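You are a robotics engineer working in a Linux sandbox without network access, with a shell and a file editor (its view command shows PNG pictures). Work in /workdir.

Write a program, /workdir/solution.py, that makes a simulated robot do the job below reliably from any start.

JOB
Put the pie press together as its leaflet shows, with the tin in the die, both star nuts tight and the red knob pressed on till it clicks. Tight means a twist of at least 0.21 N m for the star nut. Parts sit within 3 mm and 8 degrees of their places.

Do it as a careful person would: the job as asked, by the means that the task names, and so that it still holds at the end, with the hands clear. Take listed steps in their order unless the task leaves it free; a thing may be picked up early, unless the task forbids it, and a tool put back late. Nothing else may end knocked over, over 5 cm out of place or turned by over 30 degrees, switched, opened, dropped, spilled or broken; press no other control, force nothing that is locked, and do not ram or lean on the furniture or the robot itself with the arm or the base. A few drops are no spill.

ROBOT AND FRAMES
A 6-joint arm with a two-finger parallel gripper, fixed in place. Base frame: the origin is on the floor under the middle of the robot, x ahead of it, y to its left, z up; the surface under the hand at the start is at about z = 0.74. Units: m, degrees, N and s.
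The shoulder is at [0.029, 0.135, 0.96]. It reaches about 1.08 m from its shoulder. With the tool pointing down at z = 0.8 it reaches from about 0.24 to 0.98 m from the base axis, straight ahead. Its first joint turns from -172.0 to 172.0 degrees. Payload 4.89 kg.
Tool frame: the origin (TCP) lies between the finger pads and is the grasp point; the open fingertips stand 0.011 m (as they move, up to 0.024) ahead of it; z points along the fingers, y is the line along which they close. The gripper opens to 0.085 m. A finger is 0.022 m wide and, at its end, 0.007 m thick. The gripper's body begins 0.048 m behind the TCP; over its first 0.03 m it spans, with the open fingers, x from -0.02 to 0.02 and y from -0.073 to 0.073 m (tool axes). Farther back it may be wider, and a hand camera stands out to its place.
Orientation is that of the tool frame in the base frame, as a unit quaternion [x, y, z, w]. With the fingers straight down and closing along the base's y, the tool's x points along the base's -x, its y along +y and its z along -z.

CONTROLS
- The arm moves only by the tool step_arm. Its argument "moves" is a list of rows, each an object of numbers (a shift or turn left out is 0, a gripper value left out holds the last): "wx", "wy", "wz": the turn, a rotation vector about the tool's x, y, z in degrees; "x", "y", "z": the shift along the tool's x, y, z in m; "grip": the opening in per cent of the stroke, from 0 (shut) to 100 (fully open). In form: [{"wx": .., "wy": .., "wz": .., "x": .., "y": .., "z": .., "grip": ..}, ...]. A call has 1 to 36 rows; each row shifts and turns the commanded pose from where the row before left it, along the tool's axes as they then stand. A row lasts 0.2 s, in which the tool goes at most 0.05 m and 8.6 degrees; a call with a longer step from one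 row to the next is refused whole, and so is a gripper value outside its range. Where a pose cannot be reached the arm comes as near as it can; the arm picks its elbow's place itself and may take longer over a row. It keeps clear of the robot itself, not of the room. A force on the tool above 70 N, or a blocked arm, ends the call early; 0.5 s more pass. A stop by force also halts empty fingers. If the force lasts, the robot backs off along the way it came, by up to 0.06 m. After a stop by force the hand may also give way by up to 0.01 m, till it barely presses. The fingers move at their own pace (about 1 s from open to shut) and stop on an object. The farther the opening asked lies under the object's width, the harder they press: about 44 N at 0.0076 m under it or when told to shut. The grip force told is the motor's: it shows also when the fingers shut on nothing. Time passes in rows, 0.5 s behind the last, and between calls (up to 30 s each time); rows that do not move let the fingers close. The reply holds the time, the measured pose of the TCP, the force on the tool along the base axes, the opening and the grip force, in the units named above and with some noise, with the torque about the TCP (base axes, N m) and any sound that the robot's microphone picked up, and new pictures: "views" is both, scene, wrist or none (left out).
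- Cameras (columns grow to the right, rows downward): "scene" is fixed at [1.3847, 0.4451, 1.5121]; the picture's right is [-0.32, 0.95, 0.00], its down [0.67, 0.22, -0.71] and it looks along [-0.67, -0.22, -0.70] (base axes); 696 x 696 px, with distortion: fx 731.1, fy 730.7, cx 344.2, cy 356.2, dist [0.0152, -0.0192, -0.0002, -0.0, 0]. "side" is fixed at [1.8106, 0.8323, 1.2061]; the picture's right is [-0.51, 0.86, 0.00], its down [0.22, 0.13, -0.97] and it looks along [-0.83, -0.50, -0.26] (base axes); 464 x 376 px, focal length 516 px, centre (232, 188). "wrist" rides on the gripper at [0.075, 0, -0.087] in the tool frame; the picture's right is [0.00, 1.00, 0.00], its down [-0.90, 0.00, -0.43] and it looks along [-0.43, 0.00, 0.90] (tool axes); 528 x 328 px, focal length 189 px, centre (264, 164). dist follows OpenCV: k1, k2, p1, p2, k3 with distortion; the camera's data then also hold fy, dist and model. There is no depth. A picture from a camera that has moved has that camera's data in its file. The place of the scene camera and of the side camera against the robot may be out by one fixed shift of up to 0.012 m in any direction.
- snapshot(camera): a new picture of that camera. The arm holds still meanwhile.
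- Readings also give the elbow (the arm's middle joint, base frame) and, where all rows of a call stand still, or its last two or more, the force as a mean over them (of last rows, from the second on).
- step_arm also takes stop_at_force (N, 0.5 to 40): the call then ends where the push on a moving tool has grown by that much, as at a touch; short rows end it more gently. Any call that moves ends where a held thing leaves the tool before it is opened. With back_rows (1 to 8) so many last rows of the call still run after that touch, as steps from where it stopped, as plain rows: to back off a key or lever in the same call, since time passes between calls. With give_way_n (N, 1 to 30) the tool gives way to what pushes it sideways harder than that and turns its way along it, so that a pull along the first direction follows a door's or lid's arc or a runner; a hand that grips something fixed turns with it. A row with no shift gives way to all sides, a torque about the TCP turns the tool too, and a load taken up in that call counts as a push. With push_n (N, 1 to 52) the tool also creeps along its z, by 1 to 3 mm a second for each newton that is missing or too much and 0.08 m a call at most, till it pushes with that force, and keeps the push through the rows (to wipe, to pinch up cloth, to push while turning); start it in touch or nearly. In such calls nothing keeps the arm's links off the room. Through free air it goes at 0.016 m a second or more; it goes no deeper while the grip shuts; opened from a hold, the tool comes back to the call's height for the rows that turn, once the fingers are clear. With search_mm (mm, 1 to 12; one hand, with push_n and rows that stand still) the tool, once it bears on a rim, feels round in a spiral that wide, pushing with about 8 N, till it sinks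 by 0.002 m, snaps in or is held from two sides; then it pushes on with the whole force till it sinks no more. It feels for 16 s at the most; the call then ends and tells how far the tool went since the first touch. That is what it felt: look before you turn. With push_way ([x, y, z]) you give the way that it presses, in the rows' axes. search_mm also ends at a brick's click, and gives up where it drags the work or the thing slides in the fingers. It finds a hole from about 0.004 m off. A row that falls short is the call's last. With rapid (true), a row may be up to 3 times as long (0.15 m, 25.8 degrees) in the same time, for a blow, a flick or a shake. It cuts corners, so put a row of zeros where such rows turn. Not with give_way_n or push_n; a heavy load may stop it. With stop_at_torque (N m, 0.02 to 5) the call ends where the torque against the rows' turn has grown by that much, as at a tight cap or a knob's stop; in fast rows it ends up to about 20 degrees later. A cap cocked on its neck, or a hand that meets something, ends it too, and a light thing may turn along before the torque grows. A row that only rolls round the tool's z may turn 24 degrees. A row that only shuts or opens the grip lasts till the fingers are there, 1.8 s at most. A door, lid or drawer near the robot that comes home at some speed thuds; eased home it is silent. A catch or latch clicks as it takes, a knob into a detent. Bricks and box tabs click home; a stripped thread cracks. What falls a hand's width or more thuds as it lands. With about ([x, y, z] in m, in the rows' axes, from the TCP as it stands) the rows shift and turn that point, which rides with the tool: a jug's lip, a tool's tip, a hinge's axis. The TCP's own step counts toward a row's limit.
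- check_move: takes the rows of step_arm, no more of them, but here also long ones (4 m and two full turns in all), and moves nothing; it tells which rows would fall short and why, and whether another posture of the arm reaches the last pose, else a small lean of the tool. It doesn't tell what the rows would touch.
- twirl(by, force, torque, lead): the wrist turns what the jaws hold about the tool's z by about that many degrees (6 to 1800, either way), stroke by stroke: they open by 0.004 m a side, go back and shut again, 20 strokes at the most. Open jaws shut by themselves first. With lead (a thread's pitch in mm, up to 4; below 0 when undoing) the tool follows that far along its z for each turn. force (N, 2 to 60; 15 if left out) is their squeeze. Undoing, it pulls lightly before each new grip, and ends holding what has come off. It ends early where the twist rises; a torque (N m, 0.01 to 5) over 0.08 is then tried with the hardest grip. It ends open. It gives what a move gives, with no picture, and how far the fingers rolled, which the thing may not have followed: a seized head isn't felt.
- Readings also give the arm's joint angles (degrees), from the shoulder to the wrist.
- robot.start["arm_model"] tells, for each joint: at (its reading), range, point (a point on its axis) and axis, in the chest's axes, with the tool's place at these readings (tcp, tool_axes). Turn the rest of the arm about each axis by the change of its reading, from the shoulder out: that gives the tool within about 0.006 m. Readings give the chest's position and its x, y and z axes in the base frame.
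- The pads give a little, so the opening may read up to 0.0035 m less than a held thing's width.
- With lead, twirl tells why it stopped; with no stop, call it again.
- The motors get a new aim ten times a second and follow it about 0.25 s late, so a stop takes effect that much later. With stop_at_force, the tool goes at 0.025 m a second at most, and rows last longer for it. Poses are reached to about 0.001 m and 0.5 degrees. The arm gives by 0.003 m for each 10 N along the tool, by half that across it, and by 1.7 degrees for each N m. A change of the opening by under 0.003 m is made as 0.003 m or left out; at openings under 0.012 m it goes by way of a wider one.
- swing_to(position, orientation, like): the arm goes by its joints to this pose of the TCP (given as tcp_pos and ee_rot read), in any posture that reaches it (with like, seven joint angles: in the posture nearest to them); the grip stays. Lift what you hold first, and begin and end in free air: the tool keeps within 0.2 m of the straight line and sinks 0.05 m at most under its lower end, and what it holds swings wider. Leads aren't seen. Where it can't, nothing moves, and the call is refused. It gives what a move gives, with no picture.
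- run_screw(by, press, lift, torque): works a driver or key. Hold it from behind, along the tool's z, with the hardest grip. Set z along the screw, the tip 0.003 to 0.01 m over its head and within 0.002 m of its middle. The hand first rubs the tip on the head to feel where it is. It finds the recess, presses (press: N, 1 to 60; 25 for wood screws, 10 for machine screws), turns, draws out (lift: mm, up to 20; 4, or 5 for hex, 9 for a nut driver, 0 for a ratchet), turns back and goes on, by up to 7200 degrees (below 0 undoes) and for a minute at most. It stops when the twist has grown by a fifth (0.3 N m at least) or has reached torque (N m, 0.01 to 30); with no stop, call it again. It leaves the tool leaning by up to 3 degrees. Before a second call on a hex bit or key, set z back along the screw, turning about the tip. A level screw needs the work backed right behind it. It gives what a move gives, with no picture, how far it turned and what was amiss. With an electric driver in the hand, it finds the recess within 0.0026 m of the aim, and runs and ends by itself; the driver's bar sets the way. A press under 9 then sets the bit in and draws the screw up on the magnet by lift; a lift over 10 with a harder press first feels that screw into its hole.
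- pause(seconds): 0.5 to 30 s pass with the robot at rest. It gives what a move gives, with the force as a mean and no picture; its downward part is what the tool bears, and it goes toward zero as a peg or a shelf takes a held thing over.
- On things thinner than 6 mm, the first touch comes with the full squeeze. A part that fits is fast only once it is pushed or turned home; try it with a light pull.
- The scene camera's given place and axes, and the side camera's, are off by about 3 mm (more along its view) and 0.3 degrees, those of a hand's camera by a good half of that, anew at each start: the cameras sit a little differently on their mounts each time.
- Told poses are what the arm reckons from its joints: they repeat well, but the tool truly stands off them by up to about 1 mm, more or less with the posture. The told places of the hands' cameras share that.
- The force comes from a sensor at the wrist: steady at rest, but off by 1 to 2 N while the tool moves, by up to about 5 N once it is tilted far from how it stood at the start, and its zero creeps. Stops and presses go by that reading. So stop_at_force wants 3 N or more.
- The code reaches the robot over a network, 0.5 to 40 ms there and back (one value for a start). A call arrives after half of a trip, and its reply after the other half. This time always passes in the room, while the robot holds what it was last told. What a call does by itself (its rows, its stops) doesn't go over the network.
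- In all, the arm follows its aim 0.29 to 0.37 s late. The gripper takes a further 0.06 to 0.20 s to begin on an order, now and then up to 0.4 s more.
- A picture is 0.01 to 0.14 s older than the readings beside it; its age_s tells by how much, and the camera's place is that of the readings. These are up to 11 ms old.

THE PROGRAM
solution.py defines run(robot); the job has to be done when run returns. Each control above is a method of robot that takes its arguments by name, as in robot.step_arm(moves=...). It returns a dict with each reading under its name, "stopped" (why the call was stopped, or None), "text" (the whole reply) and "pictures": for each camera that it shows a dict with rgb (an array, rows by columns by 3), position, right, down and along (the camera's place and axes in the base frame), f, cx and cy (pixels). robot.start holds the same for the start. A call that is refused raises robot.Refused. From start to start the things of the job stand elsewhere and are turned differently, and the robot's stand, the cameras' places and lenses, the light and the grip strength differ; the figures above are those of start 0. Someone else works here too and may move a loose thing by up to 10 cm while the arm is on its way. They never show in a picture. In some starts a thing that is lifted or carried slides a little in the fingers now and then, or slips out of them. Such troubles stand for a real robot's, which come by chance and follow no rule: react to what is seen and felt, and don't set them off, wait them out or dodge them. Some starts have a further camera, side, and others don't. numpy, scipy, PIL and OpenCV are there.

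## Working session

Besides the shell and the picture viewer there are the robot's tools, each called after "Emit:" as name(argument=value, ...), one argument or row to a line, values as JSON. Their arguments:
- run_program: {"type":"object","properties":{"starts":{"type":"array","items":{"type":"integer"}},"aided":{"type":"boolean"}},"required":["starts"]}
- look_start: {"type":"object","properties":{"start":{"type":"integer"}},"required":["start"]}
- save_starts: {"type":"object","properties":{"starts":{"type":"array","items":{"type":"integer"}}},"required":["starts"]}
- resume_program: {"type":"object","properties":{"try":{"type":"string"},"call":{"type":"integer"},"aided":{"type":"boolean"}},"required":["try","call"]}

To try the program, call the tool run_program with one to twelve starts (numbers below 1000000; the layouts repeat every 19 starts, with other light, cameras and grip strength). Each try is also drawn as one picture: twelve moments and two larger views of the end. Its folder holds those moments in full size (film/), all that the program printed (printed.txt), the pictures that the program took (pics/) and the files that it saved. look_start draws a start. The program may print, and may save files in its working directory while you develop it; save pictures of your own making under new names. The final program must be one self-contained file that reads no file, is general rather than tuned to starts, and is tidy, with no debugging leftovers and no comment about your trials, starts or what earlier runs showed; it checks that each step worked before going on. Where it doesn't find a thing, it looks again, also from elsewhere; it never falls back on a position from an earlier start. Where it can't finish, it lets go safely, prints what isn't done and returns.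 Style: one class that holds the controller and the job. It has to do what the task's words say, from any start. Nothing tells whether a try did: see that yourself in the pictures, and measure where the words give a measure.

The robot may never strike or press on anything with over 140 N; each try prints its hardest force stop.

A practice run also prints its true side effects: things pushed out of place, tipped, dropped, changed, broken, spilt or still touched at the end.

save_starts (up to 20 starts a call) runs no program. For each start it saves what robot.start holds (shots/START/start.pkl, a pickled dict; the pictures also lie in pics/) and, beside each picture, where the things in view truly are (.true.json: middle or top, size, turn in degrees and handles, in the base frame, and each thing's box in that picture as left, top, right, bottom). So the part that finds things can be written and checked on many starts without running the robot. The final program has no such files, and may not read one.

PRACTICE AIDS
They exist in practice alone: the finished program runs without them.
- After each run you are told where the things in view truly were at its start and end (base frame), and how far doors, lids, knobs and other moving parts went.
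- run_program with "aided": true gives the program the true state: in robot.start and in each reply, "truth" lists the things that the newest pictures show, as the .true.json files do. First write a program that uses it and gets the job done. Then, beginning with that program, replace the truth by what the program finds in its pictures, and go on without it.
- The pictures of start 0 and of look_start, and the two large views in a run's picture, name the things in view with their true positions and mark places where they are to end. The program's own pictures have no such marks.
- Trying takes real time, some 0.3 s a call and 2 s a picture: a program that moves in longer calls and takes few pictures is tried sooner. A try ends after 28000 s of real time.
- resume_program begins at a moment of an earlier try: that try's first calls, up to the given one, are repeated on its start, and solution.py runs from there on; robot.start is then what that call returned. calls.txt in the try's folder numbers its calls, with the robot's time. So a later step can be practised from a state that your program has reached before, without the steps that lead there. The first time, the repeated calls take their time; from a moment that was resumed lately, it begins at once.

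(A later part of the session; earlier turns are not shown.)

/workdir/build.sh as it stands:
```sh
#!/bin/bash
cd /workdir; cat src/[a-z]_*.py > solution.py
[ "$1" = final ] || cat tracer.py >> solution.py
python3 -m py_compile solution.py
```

```bash
cd /workdir; sed -n 1,340p src/g_job.py
```

```text
# ---------------------------------------------------------------------------- the job

# In mm: the width across the fingers, how far their tips reach below the part's top, and the height of its
# underside above the table where it enters the press, where it comes to rest, and where it is home.
PARTS = {kind: Record(width=width * MM, depth=depth * MM, mouth=mouth * MM, rest=rest * MM, home=home * MM)
         for kind, width, depth, mouth, rest, home in [
             ('die', 60, 15, 25, 19, 19), ('tin', 50.5, 5, 55, 33.7, 33.7), ('plate', 58, 6.5, 140, 54.8, 54.8),
             ('punch', 12, 50, 63, 34.7, 34.7), ('sleeve', 23.3, 20, 140, 62.8, 62.8),
             ('crosshead', 32, 13, 140, 106.2, 106.2), ('bush', 29.3, 8.5, 159, 110.2, 110.2),
             ('nut', 31.5, 10, 140, 129.3, 121.9), ('collar', 25.3, 10, 159, 132.2, 132.2),
             ('knob', 39.5, 20, 159, 147.7, 146.7)]}
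# The leaflet's steps: a part, and its place along the line of the posts (mm).
STEPS = [('die', 0), ('tin', 0), ('plate', 0), ('punch', 0), ('sleeve', POST), ('sleeve', -POST), ('crosshead', 0),
         ('bush', 0), ('nut', POST), ('nut', -POST), ('collar', 0), ('knob', 0)]

HIGH = TABLE + 0.31     # at this height the hand is above everything on the table
PRESS_TOP = 0.159       # above the table
PLATE_REST = 0.012      # the height of the bars on which the plate is laid out
LEDGES = (0, 0.012, 0.02, 0.034, 0.055, 0.063, 0.071, 0.106, 0.122)   # heights at which a fallen part may lie
HOVER = 0.06            # the hand looks at a part from this far above its grip
SQUEEZE = 0.006         # how much narrower than a part the fingers are told to shut
PITCH = 0.00125         # of the posts' thread
ROLL = 162              # how far the wrist may roll to either side
TWIST = 0.35            # N m, to which the nuts are tightened
LEAST_TWIST = 0.26      # N m, which will do where the fingers slip round a nut before that


class PiePress:
    """Drives the robot through the leaflet's steps.

    A loose part's pose is in the base frame, a fitted part's in the frame of the press. A held part has a hold,
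    which is its pose in the tool frame.
    """

    def __init__(self, robot):
        self.robot = robot
        self.mount = CAMERA_MOUNT
        self.base = self.leaflet = self.held = self.bench = None
        self.loose, self.fitted, self.bumps = [], [], []
        self.unknown = np.zeros((0, 3))
        self.twist, self.clicked = 0.0, False
        self.read(robot.start)
        self.aim = self.tool

    # ------------------------------------------------------------------------ moving

    def read(self, reply):
        """Takes in a reply: the tool's pose, whether a held part has slipped out, and what was heard."""
        self.reading = reply
        self.tool = pose(reply['tcp_pos'], Rotation.from_quat(reply['ee_rot']).as_rotvec(degrees=True))
        self.width = reply['grip_width']
        if self.held and reply['grip_force'] < 4 and self.width < self.held.width - 0.003:
            self.held = None
        sounds = ' '.join(line for line in reply['text'].splitlines() if line.startswith('heard'))
        self.clicked |= 'snap' in sounds or 'click' in sounds
        return reply

    def follow(self, poses, opening=None, **options):
        """Runs through the poses from the present aim. Returns whether it got through without a stop."""
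        for first in range(0, len(poses), 36):
            rows = []
            for goal in poses[first:first + 36]:
                step, self.aim = inverse(self.aim) @ goal, goal
                rows.append({key: round(float(value), 7) for key, value in zip(
                    ('x', 'y', 'z', 'wx', 'wy', 'wz'), (*step[:3, 3], *turn_of(step)))})
            if opening is not None:
                rows[0]['grip'] = per_cent(opening)
            if self.read(self.robot.step_arm(moves=rows, **options))['stopped']:
                return False
        return True

    def glide(self, poses, opening=None):
        """A move through free air, after which the aim is checked against the measured pose."""
        done = self.follow(poses, opening)
        miss = inverse(self.aim) @ self.tool
        trust = 0.3 if done and np.linalg.norm(miss[:3, 3]) < 0.002 and np.linalg.norm(turn_of(miss)) < 1 else 1
        self.aim = self.aim @ pose(miss[:3, 3] * trust, turn_of(miss) * trust)
        return done

    def move(self, goal, step=0.02):
        return self.glide(between(self.aim, goal, step))

    def rise(self, height):
        return self.move(within_reach(shifted(self.aim, UP * height)), 0.01)

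    def descent(self, level, step):
        return between(self.aim, shifted(self.aim, UP * (level - self.aim[2, 3])), step)

    def lower(self, level, step):
        """Sinks till the TCP is at this level. Returns whether a touch stopped it first."""
        if self.follow(self.descent(level, step), stop_at_force=5):
            return False
        self.aim = shifted(self.aim, UP * (self.tool[2, 3] - self.aim[2, 3]))
        return True

    def ease_down(self, level):
        """Sinks to a level in short goes, giving way to the sides, as long as nothing bears against it."""
        free = self.reading['ft_force'][2]
        for stage in np.linspace(self.aim[2, 3], level, int((self.aim[2, 3] - level) / 0.012) + 2)[1:]:
            done = self.follow(self.descent(stage, 0.0015), give_way_n=2)
            self.aim = self.tool
            if not done or self.reading['ft_force'][2] > free + 6:
                break

    def push(self, force, **options):
        """Bears straight down with a force, from a touch."""
        way = [float(value) for value in -self.aim[2, :3]]
        self.read(self.robot.step_arm(moves=[{}] * 5, push_n=force, push_way=way, **options))
        self.aim = shifted(self.aim, self.tool[:3, 3] - self.aim[:3, 3])

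    def roll(self, angle, lead=0.0, **options):
        """Turns about the tool's axis, following a lead. Returns how far it went, and whether it was stopped."""
        start, before = self.aim, posture(self.tool).roll
        shares = np.linspace(0, angle, int(abs(angle) / 23) + 2)[1:]
        if self.follow([start @ pose((0, 0, lead * a / 360), (0, 0, a)) for a in shares], **options):
            return angle, False
        angle = before - posture(self.tool).roll
        self.aim = start @ pose((0, 0, lead * angle / 360), (0, 0, angle))
        return angle, True

    def grip(self, opening):
        self.read(self.robot.step_arm(moves=[dict(grip=per_cent(opening))]))

    def clamp(self, width, squeeze=SQUEEZE):
        """Shuts the fingers on something of this width. Returns whether they met it."""
        self.grip(width - squeeze)
        return abs(self.width - width) < 0.0035 and self.reading['grip_force'] > 4

    def standing_things(self, without=None):
        """The kinds and poses of the press and of the parts that are not in the hand."""
        things = [('base', self.base)] if self.base is not None else []
        things += [(part.kind, self.base @ part.pose) for part in self.fitted if part is not without]
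        return things + [(part.kind, part.pose) for part in self.loose if part is not without]

    def obstacles(self, without=None):
        """Point sets on all that the hand has to keep clear of."""
        points = [apply(frame, SKINS[kind]) for kind, frame in self.standing_things(without)]
        return points + self.bumps + ([apply(self.leaflet, LEAFLET_SKIN)] if self.leaflet is not None else [])

    def overstep(self, tool):
        """How far the arm would reach into the space behind the leaflet, which stands with its back to the wall."""
        if self.leaflet is None:
            return 0.0
        return max(apply(inverse(self.leaflet), np.vstack(posture(tool).links[:3]))[:, 1].max() - 0.125, 0.0)

    def travel(self, goal, opening=None):
        """Goes up, across and down to a pose, no higher than it takes to clear everything."""
        points = np.vstack(self.obstacles() + [np.zeros((1, 3))])
        width, load = max(self.width, opening or 0), None
        if self.held:
            outline = apply(self.held.hold, SKINS[self.held.kind])
            load = (outline.min(axis=0), outline.max(axis=0) + (0, 0, PARTS[self.held.kind].depth))
        start = max(self.aim[2, 3], goal[2, 3])
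        for height in np.arange(start, max(start, HIGH + (0.15 if self.held else 0.03)) + 0.01, 0.02):
            up, over = (within_reach(shifted(end, UP * (height - end[2, 3]))) for end in (self.aim, goal))
            if all(lowest(way, width, load) > TABLE + 0.035 and clearance(way, width, points, load) > 0.016
                   for way in [up] + between(up, over, 0.02)):
                break
        rising, onward = between(self.aim, up, 0.025), between(up, over, 0.035) + between(over, goal, 0.025)
        if width > self.width + 0.003 and height > self.aim[2, 3] + 0.005:
            return self.glide(rising) and self.glide(onward, opening)
        return self.glide(rising + onward, opening)

    # ------------------------------------------------------------------------ finding the work

    def look(self):
        """A view from the wrist camera."""
        self.read(self.robot.step_arm(moves=[{}], views='wrist'))
        view = make_view(self.reading['pictures']['wrist'], width=self.width)
        view.tool = view.camera @ inverse(CAMERA_MOUNT)
        view.tool[:3, 3] = self.tool[:3, 3]
        view.camera = view.tool @ self.mount
        return view

    def look_over(self, point, height, turn=0, lean=0):
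        """A view with the open hand at a height above the table over a point, or as far above that as is safe."""
        tool = within_reach(down((*point[:2], TABLE + height), bearing(point) + turn, lean))
        while self.overstep(tool):
            tool = within_reach(shifted(tool, -0.01 * self.leaflet[:3, 1]))
        points = np.vstack(self.obstacles() + [self.unknown])
        while tool[2, 3] < HIGH and clearance(tool, STROKE, points) < 0.018:
            tool = within_reach(shifted(tool, UP * 0.02))
        self.travel(tool, STROKE)
        return self.look()

    def look_round(self, point, height):
        return [self.look_over(point, height, turn, 10) for turn in (-120, 0, 120)]

    def covers(self, without=None):
        """The shapes near the hand that may hide something."""
        return [(SHAPES[kind], frame) for kind, frame in self.standing_things(without) if apart(frame, self.tool) < 0.2]

    def find_press(self):
        """Finds the press in the scene, or else from round the hand. Returns views from high above it."""
        here, rough = self.tool[:3, 3], [make_view(self.robot.start['pictures']['scene'])]
        for _ in range(3):
            guess = find_base(rough, here, 0.6)
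            if guess is not None:
                spot, outward = guess[:3, 3], unit((guess[:3, 3] - SHOULDER) * (1, 1, 0))
                views = [self.look_over(spot + along * outward, HIGH - TABLE) for along in (-0.2, 0, 0.2)]
                self.base = find_base(views, spot, 0.35)
                if self.base is not None:
                    return views
            rough = [self.look_over(here, HIGH - TABLE, turn) for turn in (0, 120, -120)]
        raise RuntimeError('the press was not found')

    def survey(self):
        """Finds the press and the leaflet, calibrates the wrist camera on the press, and finds the parts."""
        views = self.find_press()
        centre = self.base[:3, 3]
        self.leaflet = find_leaflet(views, centre)
        views += [self.look_over(centre, 0.175, turn, lean)
                  for turn, lean in ((0, 25), (70, 0), (140, 0), (0, -22), (-70, 0), (-140, 0))]
        self.calibrate(views)
        self.take_stock(views)
        bars = [apply(part.pose, SKINS['plate']) - UP * PLATE_REST for part in self.loose if part.kind == 'plate']
        self.unknown = np.vstack([unknown_things(views, centre, self.obstacles())] + bars)
        for kind in self.missing():
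            self.search(kind)
        self.bench = [part.pose[:2, 3] for part in self.loose] + list(apply(self.base, SKINS['base'])[::50, :2])

    def calibrate(self, views):
        """Fits the place of the press and the seat of the wrist camera together."""
        def place(x, view):
            return inverse(view.tool @ CAMERA_MOUNT @ pose(x[4:7], x[7:])) @ self.base @ standing(*x[:4])
        x, share, _ = fit(SHAPES['base'], views, place, [0.005, 0.005, 0.0003, 2] + [0.003] * 3 + [0.25] * 3,
                          (5, 3, 2, 1.5, 1.5))
        if share < 0.5:
            raise RuntimeError('the press could not be measured')
        self.base, self.mount = self.base @ standing(*x[:4]), CAMERA_MOUNT @ pose(x[4:7], x[7:])
        for view in views:
            view.camera = view.tool @ self.mount

    def measure_press(self, views):
        """The pose of the press as the views show it near its known pose, and the share of its edges confirmed."""
        covers = [(SHAPES[part.kind], self.base @ part.pose) for part in self.fitted]
        covers += [(SHAPES[self.held.kind], self.tool @ self.held.hold)] if self.held else []

        def place(x, view):
            return inverse(view.camera) @ self.base @ standing(x[0], x[1], 0, x[2])
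        x, share, _ = fit(SHAPES['base'], views, place, (0.003, 0.003, 2), covers=covers)
        return self.base @ standing(x[0], x[1], 0, x[2]), share

    def check_press(self):
        """Looks whether the press has been moved, and notes where it now stands."""
        views = self.look_round(self.base[:3, 3], 0.25)
        if self.measure_press(views)[1] < 0.5:
            found = find_base(views, self.base[:3, 3], 0.15)
            if found is not None:
                self.base = standing(*found[:2, 3], self.base[2, 3],
                                     yaw_of(self.base) + wrap(yaw_of(found) - yaw_of(self.base), 180))
        frame, share = self.measure_press(views + self.look_round(self.base[:3, 3], 0.175))
        if share < 0.4:
            raise RuntimeError('the press is no longer where it stood')
        if apart(frame, self.base) > 0.0007 or abs(yaw_of(inverse(self.base) @ frame)) > 0.4:
            self.base = frame

    def missing(self):
        """The kinds of the parts whose whereabouts are not known."""
        kinds = [kind for kind, _ in STEPS]
        for part in self.fitted + self.loose:
            kinds.remove(part.kind)
        return kinds

    def take_stock(self, views):
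        """Notes the parts that stand on the table in the views, the clearest first."""
        found = [(merit, kind, frame) for kind in PARTS for merit, frame in candidates(
            kind, views, self.base[:3, 3], 0.55, self.base[2, 3] + (PLATE_REST if kind == 'plate' else 0))]
        for merit, kind, frame in sorted(found, key=lambda item: -item[0]):
            if merit > 0.42 and kind in self.missing() and not any(
                    overlap(apply(frame, SKINS[kind]), points) for points in self.obstacles()):
                self.loose.append(Record(kind=kind, pose=frame, doubted=False))

    def is_known(self, kind, frame):
        """Whether what seems to be a part at this pose is in fact a part that is known."""
        return any(np.linalg.norm(middle(kind, frame) - middle(*thing)) < 0.012 for thing in self.standing_things()[1:])

    def could_lie(self, kind, frame):
        """Whether there is room for a part at this pose, above the table and outside the things that are known."""
        return (apply(frame, SKINS[kind])[:, 2].min() > self.base[2, 3] - 0.0025
                and buried(kind, frame, self.standing_things()) < 0.05 and not self.is_known(kind, frame))

    def is_open(self, spot):
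        """Whether the hand can get to a spot on the table."""
        tools = [down(spot + UP * HOVER, bearing(spot), lean) for lean in (-30, 0, 30)]
        return any(posture(tool).spare > 0 and not posture(tool).cramped and not self.overstep(tool) for tool in tools)

    def likely_spots(self, kind):
        """Looks round the hand, then round the press, and yields where a part may lie: a spot and a radius."""
        centre, here, views, tried = self.base[:3, 3], self.tool[:3, 3], [], []
        looks = [(here, 0.2, turn, 0) for turn in (0, 120, -120)]
        looks += [(centre + 0.25 * pose(turn=(0, 0, bearing(centre) + turn))[:3, 0], 0.2, 0, 0 if turn else 20)
                  for turn in (-60, 0, 60, 120, 180, -120)]
        for look, least in zip(looks, (0.55, 0.5, 0.4, 0.4, 0.4, 0.4, 0.35, 0.3, 0.22)):
            views.append(self.look_over(*look))
            found = [item for tilt in LIES[kind] for area in ((centre, 0.6), (centre, 0.3), (here, 0.18))
                     for item in candidates(kind, views, *area, centre[2], tilt)]
            for merit, frame in sorted(found, key=lambda item: -item[0]):
                if (merit > least and self.is_open(frame[:3, 3]) and not self.is_known(kind, frame)
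                        and all(apart(frame, other) > 0.025 for other in tried)):
                    tried.append(frame)
                    yield middle(kind, frame), 0.04
            if len(views) == 3:
                yield centre, 0.12
        for along in (-POST, 0, POST):
            yield apply(self.base, (along * MM, 0, 0)), 0.06

    def examine(self, kind, spot, radius):
        """Looks closely at a spot from three sides, and yields how well a part shows at poses there, level by level."""
        size = np.ptp(SHAPES[kind].edges[:, :3], axis=0).max()
        views, covers = self.look_round(spot, max(0.055 + 0.8 * size, 1.5 * radius)), self.covers()
        for level in self.base[2, 3] + np.array(LEDGES):
            found = [identify(kind, views, guess, covers) for tilt in LIES[kind]
                     for merit, guess in candidates(kind, views, spot, radius, level, tilt, 2, covers=covers)
                     if merit > 0.1]
            yield [(share, frame) for share, frame in found if self.could_lie(kind, frame)]

    def search(self, kind):
        """Finds a part that is not where it was, on the table or on the press. Returns whether it did."""
        share, frame = 0.42, None
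        for found in (found for spot in self.likely_spots(kind) for found in self.examine(kind, *spot)):
            share, frame = max([(share, frame)] + found, key=lambda item: item[0])
            if share > 0.54:
                break
        if frame is not None:
            self.loose.append(Record(kind=kind, pose=settled(kind, frame, self.base[2, 3]), doubted=False))
        return frame is not None

    # ------------------------------------------------------------------------ planning

    def cost(self, tool, width, points):
        """How unwelcome a pose and the straight way up from it are; infinite where they can't be had."""
        arm = posture(tool)
        spare = min(arm.spare, posture(shifted(tool, UP * HOVER)).spare)
        if spare < 0.008 or arm.cramped or abs(arm.roll) > ROLL or self.overstep(tool):
            return np.inf
        gap = min(clearance(shifted(tool, UP * height), width, points) for height in (0, 0.02, HOVER))
        if gap < 0.001:
            return np.inf
        return (40 * max(1 - gap / 0.016, 0) ** 2 + 6 * max(1 - spare / 0.025, 0) + abs(arm.roll) / 90
```

```bash
cd /workdir && sed -n 340,662p src/g_job.py
```

```text
        return (40 * max(1 - gap / 0.016, 0) ** 2 + 6 * max(1 - spare / 0.025, 0) + abs(arm.roll) / 90
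                + 4 * (1 - max(clearance(tool, width, self.unknown), 0) / 0.03))

    def plan_release(self, part, hold, place):
        """The cost of the best way to bring a part to its place, and its pose on the press for that."""
        points = np.vstack(self.obstacles(part))
        frames = [place @ pose(turn=(0, 0, yaw)) for yaw in range(0, 360, 180 if is_long(part.kind) else 15)]
        above = UP * (0.015 if part.kind == 'tin' else 0)
        costs = [self.cost(shifted(self.base @ frame, above) @ inverse(hold), PARTS[part.kind].width + PLAY, points)
                 for frame in frames]
        return min(costs), frames[int(np.argmin(costs))]

    def plan_grasp(self, part, place):
        """The best hold in which a part can go straight to its place, or None."""
        facts, top, long = PARTS[part.kind], SHAPES[part.kind].height, is_long(part.kind)
        if tilt_of(part.pose) > (25 if long else 1):
            return None
        points, best, chosen = np.vstack(self.obstacles(part)), np.inf, None
        for lean in (0, 5, -5, 10, -10, 15, -15, 20, 25, 30, 35, 40):
            depth = min(facts.depth, top - 0.0015 - 0.011 * np.sin(np.radians(abs(lean))))
            for aside in (0, 0.009, -0.009, 0.018, -0.018) if long else (0,):
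                tool = down((aside, 0, top - depth), 0, lean) @ pose((0, 0, -fingertip(facts.width)))
                cost = (1 + long) * (abs(lean) / 3 + (lean != 0)) + abs(aside) * 500
                if cost < best:
                    cost += self.plan_release(part, inverse(tool), place)[0]
                for yaw in range(0, 360, 180 if long else 15) if cost < best else ():
                    turned = pose(turn=(0, 0, yaw)) @ tool
                    total = cost + self.cost(part.pose @ turned, facts.width + PLAY, points)
                    if total < best:
                        best, chosen = total, inverse(turned)
        return chosen

    def free_spots(self, points):
        """The roomiest spots between these points, on the part of the table where the parts were laid out."""
        grid = level_grid(self.base[:3, 3], 0.4, 0.02, self.base[2, 3])
        some = np.vstack([points, self.unknown])[::4]
        room = (np.linalg.norm(grid[:, :, None, :2] - some[:, :2], axis=-1) - 0.2 * (some[:, 2] - TABLE)).min(axis=-1)
        return [grid[peak] for peak in peaks(room * (spatial.Delaunay(self.bench).find_simplex(grid[..., :2]) >= 0),
                                             8, 3, 0.015)]

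    def plan_setting_down(self, kind, hold, width, lie, points):
        """The cost of the best free spot for a held part that is to lie so, and its pose there."""
        ground, best, chosen = spatial.cKDTree(np.vstack([points, self.unknown])[:, :2]), np.inf, None
        for frame in (standing(*spot, yaw) @ lie for spot in self.free_spots(points) for yaw in range(0, 360, 30)):
            gap = ground.query(apply(frame, SKINS[kind])[:, :2])[0].min()
            cost = 150 * max(0.06 - gap, 0)
            if gap > 0.008 and cost < best:
                cost += self.cost(frame @ inverse(hold), width + PLAY, points)
                if 70 < tilt_of(frame) < 110 and not is_long(kind):
                    toward_top = np.degrees(np.arctan2(frame[1, 2], frame[0, 2]))
                    cost += min(self.cost(down(middle(kind, frame) + UP * 0.01, toward_top, -45), STROKE, points), 20)
                if cost < best:
                    best, chosen = cost, frame
        return best, chosen

    def plan_turn(self, part):
        """A hold and a width for a part as it lies, and the hand's pose that sets it down nearer to upright."""
        points, own = np.vstack(self.obstacles(part)), apply(part.pose, SKINS[part.kind])
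        ways = []
        for cost, hold, width, lie in turning_holds(part.kind, part.pose):
            tool = part.pose @ inverse(hold)
            if min(clearance(shifted(tool, UP * height), width + PLAY, own) for height in (0, 0.015, 0.03)) > 0.002:
                ways.append((cost + self.cost(tool, width + PLAY, points), hold, width, lie))
        best, chosen = np.inf, None
        for cost, hold, width, lie in sorted(ways, key=lambda way: way[0])[:24]:
            if cost < best - 5:
                more, frame = self.plan_setting_down(part.kind, hold, width, lie, points)
                if cost + more < best:
                    best, chosen = cost + more, (hold, width, frame @ inverse(hold))
        if chosen is None:
            raise RuntimeError(f'the {part.kind} lies where the hand cannot take it')
        return chosen

    # ------------------------------------------------------------------------ picking and putting down

    def confirm(self, part, view):
        """Whether a part that is about to be taken is where it was; if so, its pose is measured anew."""
        frame, share, count = refine(part.kind, [view], [part.pose], 0.004, self.covers(part))
        if share < 0.4 or count < 15:
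            return False
        if part.kind == 'nut':  # the hand need not follow the turn of its lobes
            part.hold = part.hold @ pose(turn=turn_of(inverse(part.pose) @ frame) * UP)
        part.pose = frame
        return True

    def pick(self, part, hold, width):
        """Takes a loose part up. Returns whether it is in the hand; if not, it counts as missing."""
        part.hold, part.width = hold, width
        arrived = self.travel(shifted(part.pose @ inverse(hold), UP * HOVER), width + PLAY)
        if arrived and self.confirm(part, self.look()):
            goal = part.pose @ inverse(part.hold)
            self.move(shifted(goal, UP * (HOVER - 0.008)))
            if self.lower(goal[2, 3], 0.004) and self.tool[2, 3] > goal[2, 3] + 0.0015:
                tips = [(0, side * (self.width / 2 + 0.004), fingertip(self.width)) for side in (1, -1)]
                self.bumps.append(apply(self.tool, tips))
            elif self.confirm(part, self.look()):
                if self.clamp(width) and self.confirm(part, view := self.look()):
                    part.hold = shifted(part.hold, (inverse(view.tool) @ part.pose - part.hold)[:3, 3] * (1, 0, 1))
                    part.first_view, self.held, self.bumps = view, part, []
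                else:
                    self.grip(width + PLAY)
            self.rise(goal[2, 3] + HOVER - self.aim[2, 3])
        self.loose = [other for other in self.loose if other is not part]
        return self.held is not None

    def follow_slide(self, view):
        """Notes how far the held part has slid down in the fingers. Returns whether it still shows as it was held."""
        part = self.held

        def place(x, _):
            return inverse(self.mount) @ part.hold @ pose(-UP * x[0])
        ((before,), clear, _), ((now,), share, _) = (fit(SHAPES[part.kind], [some], place, (0.003,))
                                                     for some in (part.first_view, view))
        if share > 0.7 * clear and now - before > 0.0015:
            part.hold = part.hold @ pose(-UP * (now - before))
        return share > 0.7 * clear

    def let_go(self):
        width, self.held = self.held.width, None
        self.grip(width + PLAY)

    def set_down(self, goal):
        """Sets the held part down by feel, with the hand near this pose."""
        self.travel(shifted(goal, UP * (0.02 + PARTS[self.held.kind].depth)))
        if self.held:
            self.lower(goal[2, 3] - 0.008, 0.0015)
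        if self.held:
            self.let_go()
            self.move(self.aim @ pose((0, 0, -0.015)), 0.005)
            self.rise(HOVER - 0.015)

    def turn_part(self, part):
        """Moves a part to a free spot, and as near to upright as one turn of the hand gets it."""
        hold, width, goal = self.plan_turn(part)
        if self.pick(part, hold, width):
            self.set_down(goal)

    # ------------------------------------------------------------------------ fitting

    def insert(self, place):
        """Brings the held part to its place, and lets it go if it comes to rest there. Returns the place as felt."""
        part, facts = self.held, PARTS[self.held.kind]
        frame = self.plan_release(part, part.hold, place)[1]
        above = max(facts.mouth + facts.depth, PRESS_TOP) + 0.012 - facts.rest
        arrived, view = self.travel(shifted(self.base @ frame @ inverse(part.hold), UP * above)), self.look()
        if not (arrived and self.held):
            return frame
        if not (self.follow_slide(view) and self.measure_press([view])[1] > 0.45 or part.doubted):
            part.doubted = True
            return frame
        goal = self.base @ frame @ inverse(part.hold)
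        mouth = goal[2, 3] + facts.mouth - facts.rest
        tips = apply(goal, [(x, 0, fingertip(facts.width)) for x in (-0.011, 0.011)])[:, 2].min()
        end = goal[2, 3] + (self.base[2, 3] + facts.mouth - tips if part.kind == 'tin' else 0)
        self.move(shifted(goal, UP * (above - 0.005)), 0.005)
        if not self.lower(mouth + 0.004, 0.004):
            self.feel_in(end, mouth)
        if self.held and self.tool[2, 3] < end + 0.0025:
            frame = shifted(frame, (inverse(self.base) @ self.tool @ part.hold - frame)[:3, 3] * (1, 1, 0))
            self.let_go()
        self.rise(goal[2, 3] + above - self.aim[2, 3] if self.held else 0.05)
        return frame

    def feel_in(self, end, mouth):
        """Sinks the held part into its place. A long one is let slide on the posts, a round one feels for its hole."""
        if is_long(self.held.kind):
            if not self.lower(mouth - 0.008, 0.0015):
                self.ease_down(end + 0.005)
                self.lower(end - 0.005, 0.0015)
            return
        for _ in range(4):
            self.lower(end - 0.005, 0.0015)
            if not self.held or self.tool[2, 3] < end + 0.0025:
                return
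            self.push(8, search_mm=3.5)

    def shows_in_place(self, part, views):
        """Whether the views show a part at its pose on the press, and no more than 3 mm too high."""
        frame, covers, fits = self.base @ part.pose, self.covers(part), []
        for yaw in range(0, 60, 10) if part.kind == 'nut' else (0,):
            def place(x, view, yaw=yaw):
                return inverse(view.camera) @ frame @ standing(x[1], x[2], x[0], yaw + x[3])
            x, share, _ = fit(SHAPES[part.kind], views, place, (0.003, 0.0004, 0.0004, 3), covers=covers)
            fits.append((share, x[0]))
        share, height = max(fits)
        return share > 0.5 and height < 0.003

    def sits(self, part):
        """Whether a part shows at its pose on the press, from where the hand is or else from three sides."""
        top = apply(self.base @ part.pose, UP * SHAPES[part.kind].height)
        return (self.shows_in_place(part, [self.look()])
                or self.shows_in_place(part, self.look_round(top, top[2] - TABLE + 0.055)))

    def fit_part(self, kind, along):
        """Brings a part to its place, from wherever it is and however it lies."""
        place, press_in_doubt = standing(along * MM, 0, PARTS[kind].rest), False
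        for _ in range(12):
            if kind in self.missing() and not self.search(kind):
                raise RuntimeError(f'the {kind} was not found')
            part = [part for part in self.loose if part.kind == kind][-1]
            if press_in_doubt:
                self.check_press()
            hold, press_in_doubt = self.plan_grasp(part, place), False
            if hold is None:
                self.turn_part(part)
            elif self.pick(part, hold, PARTS[kind].width):
                placed, press_in_doubt = Record(kind=kind, pose=self.insert(place)), True
                if self.held:
                    self.set_down(part.pose @ inverse(part.hold))
                    self.loose.append(part)
                elif apart(self.tool, self.base @ place) < 0.05 and self.sits(placed):
                    self.fitted.append(placed)
                    return
        raise RuntimeError(f'the {kind} would not go into its place')

    # ------------------------------------------------------------------------ nuts and knob

    def take_nut(self, nut):
        """Brings the open hand round a nut on its post, with the wrist wound back."""
        facts = PARTS['nut']
        for checked in (False, True):
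            tips = (self.base @ nut.pose)[:3, 3] + UP * (SHAPES['nut'].height - facts.depth)
            goal = down(tips + UP * fingertip(facts.width), bearing(tips) + ROLL)
            self.travel(shifted(goal, UP * 0.04), facts.width + PLAY)
            if checked or self.shows_in_place(nut, [self.look()]):
                self.move(shifted(goal, UP * 0.03))
                if not self.lower(goal[2, 3], 0.004):
                    return
                self.rise(0.04)
            self.check_press()
        raise RuntimeError('the hand does not fit round a nut')

    def clamp_nut(self, squeeze):
        if not self.clamp(PARTS['nut'].width, squeeze):
            raise RuntimeError('a nut is not on its post')

    def run_down(self, nut):
        """Spins a nut down its thread, stroke by stroke, as far as the crosshead."""
        facts, stalls = PARTS['nut'], 0
        self.take_nut(nut)
        while stalls < 3 and (left := (nut.pose[2, 3] - facts.home) / PITCH * 360) > 1:
            self.roll(posture(self.aim).roll - ROLL)
            self.clamp_nut(0.004)
            angle, stopped = self.roll(min(left, 2 * ROLL), PITCH, stop_at_torque=0.15)
            nut.pose[2, 3] -= PITCH * angle / 360
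            stalls += stopped
            self.grip(facts.width + 0.009)
        self.rise(0.04)
        if nut.pose[2, 3] > facts.home + 0.0025:
            raise RuntimeError('a nut binds before it is down')

    def nip_up(self, nut):
        """Turns a nut a little further in small steps. Returns the greatest twist that it bore at rest."""
        self.take_nut(nut)
        zero, twist = self.reading['moment'][2], 0.0
        self.clamp_nut(0.012)
        for _ in range(10):
            if twist < TWIST:
                self.follow([self.aim @ pose((0, 0, PITCH * angle / 360), (0, 0, angle)) for angle in (2, 4, 4)])
                twist = max(twist, self.reading['moment'][2] - zero)
        self.grip(PARTS['nut'].width + 0.009)
        self.rise(0.04)
        return twist

    def tighten_nuts(self):
        """Runs both nuts down, then tightens them by turns, which keeps the crosshead level."""
        nuts, twists = [part for part in self.fitted if part.kind == 'nut'], [0.0]
        for nut in nuts[::-1]:
            self.run_down(nut)
        for nut in nuts[::-1] * 20:
            twists.append(self.nip_up(nut))
            if min(twists[-2:]) >= TWIST or min(twists[-4:]) >= LEAST_TWIST:
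                self.twist = min(twists[-2:])
                return
        raise RuntimeError('the nuts do not get tight')

    def press_knob(self, knob):
        """Presses the knob with the shut fingertips, harder each time, till it clicks."""
        top = (self.base @ knob.pose)[:3, 3] + UP * (SHAPES['knob'].height + fingertip(0))
        goal = down(top, heading(self.aim))
        self.grip(0)
        self.travel(shifted(goal, UP * 0.02))
        self.move(shifted(goal, UP * 0.008))
        self.lower(goal[2, 3] - 0.006, 0.001)
        for force in (20, 35, 45, 52, 52):
            if not self.clicked:
                self.push(force)
        if not self.clicked:
            raise RuntimeError('the knob did not click')

    # ------------------------------------------------------------------------ the whole job

    def assemble(self):
        self.survey()
        for kind, along in STEPS:
            self.clicked = False
            self.fit_part(kind, along)
            if kind == 'nut' and along < 0:
                self.tighten_nuts()
        self.press_knob(self.fitted[-1])

    def withdraw(self):
        """Puts down whatever is in the hand, and takes the hand clear of the work."""
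        if self.held:
            self.set_down(self.held.pose @ inverse(self.held.hold))
        elif self.reading['grip_force'] > 4 and self.width > 0.004:
            self.grip(self.width + PLAY)
        self.rise(max(HIGH - self.aim[2, 3], 0.01))

    def run(self):
        try:
            self.assemble()
            print(f'The pie press is put together: both nuts bore {self.twist:.2f} N m or more, and the knob clicked.')
        except Exception as trouble:
            undone = [f'fit the {kind}' for kind, _ in STEPS[len(self.fitted):]]
            undone += ['tighten the nuts'] * (not self.twist) + ['press the knob home']
            print(f'Stopped: {trouble}. Not done: {", ".join(undone)}.')
            self.aim = self.tool
        self.withdraw()


def run(robot):
    PiePress(robot).run()
```

```bash
cd /workdir && ./build.sh final && cp solution.py solution_v026.py && md5sum solution.py
```

```text
a94313140a93554f3a9dbf5966af3126  solution.py
```

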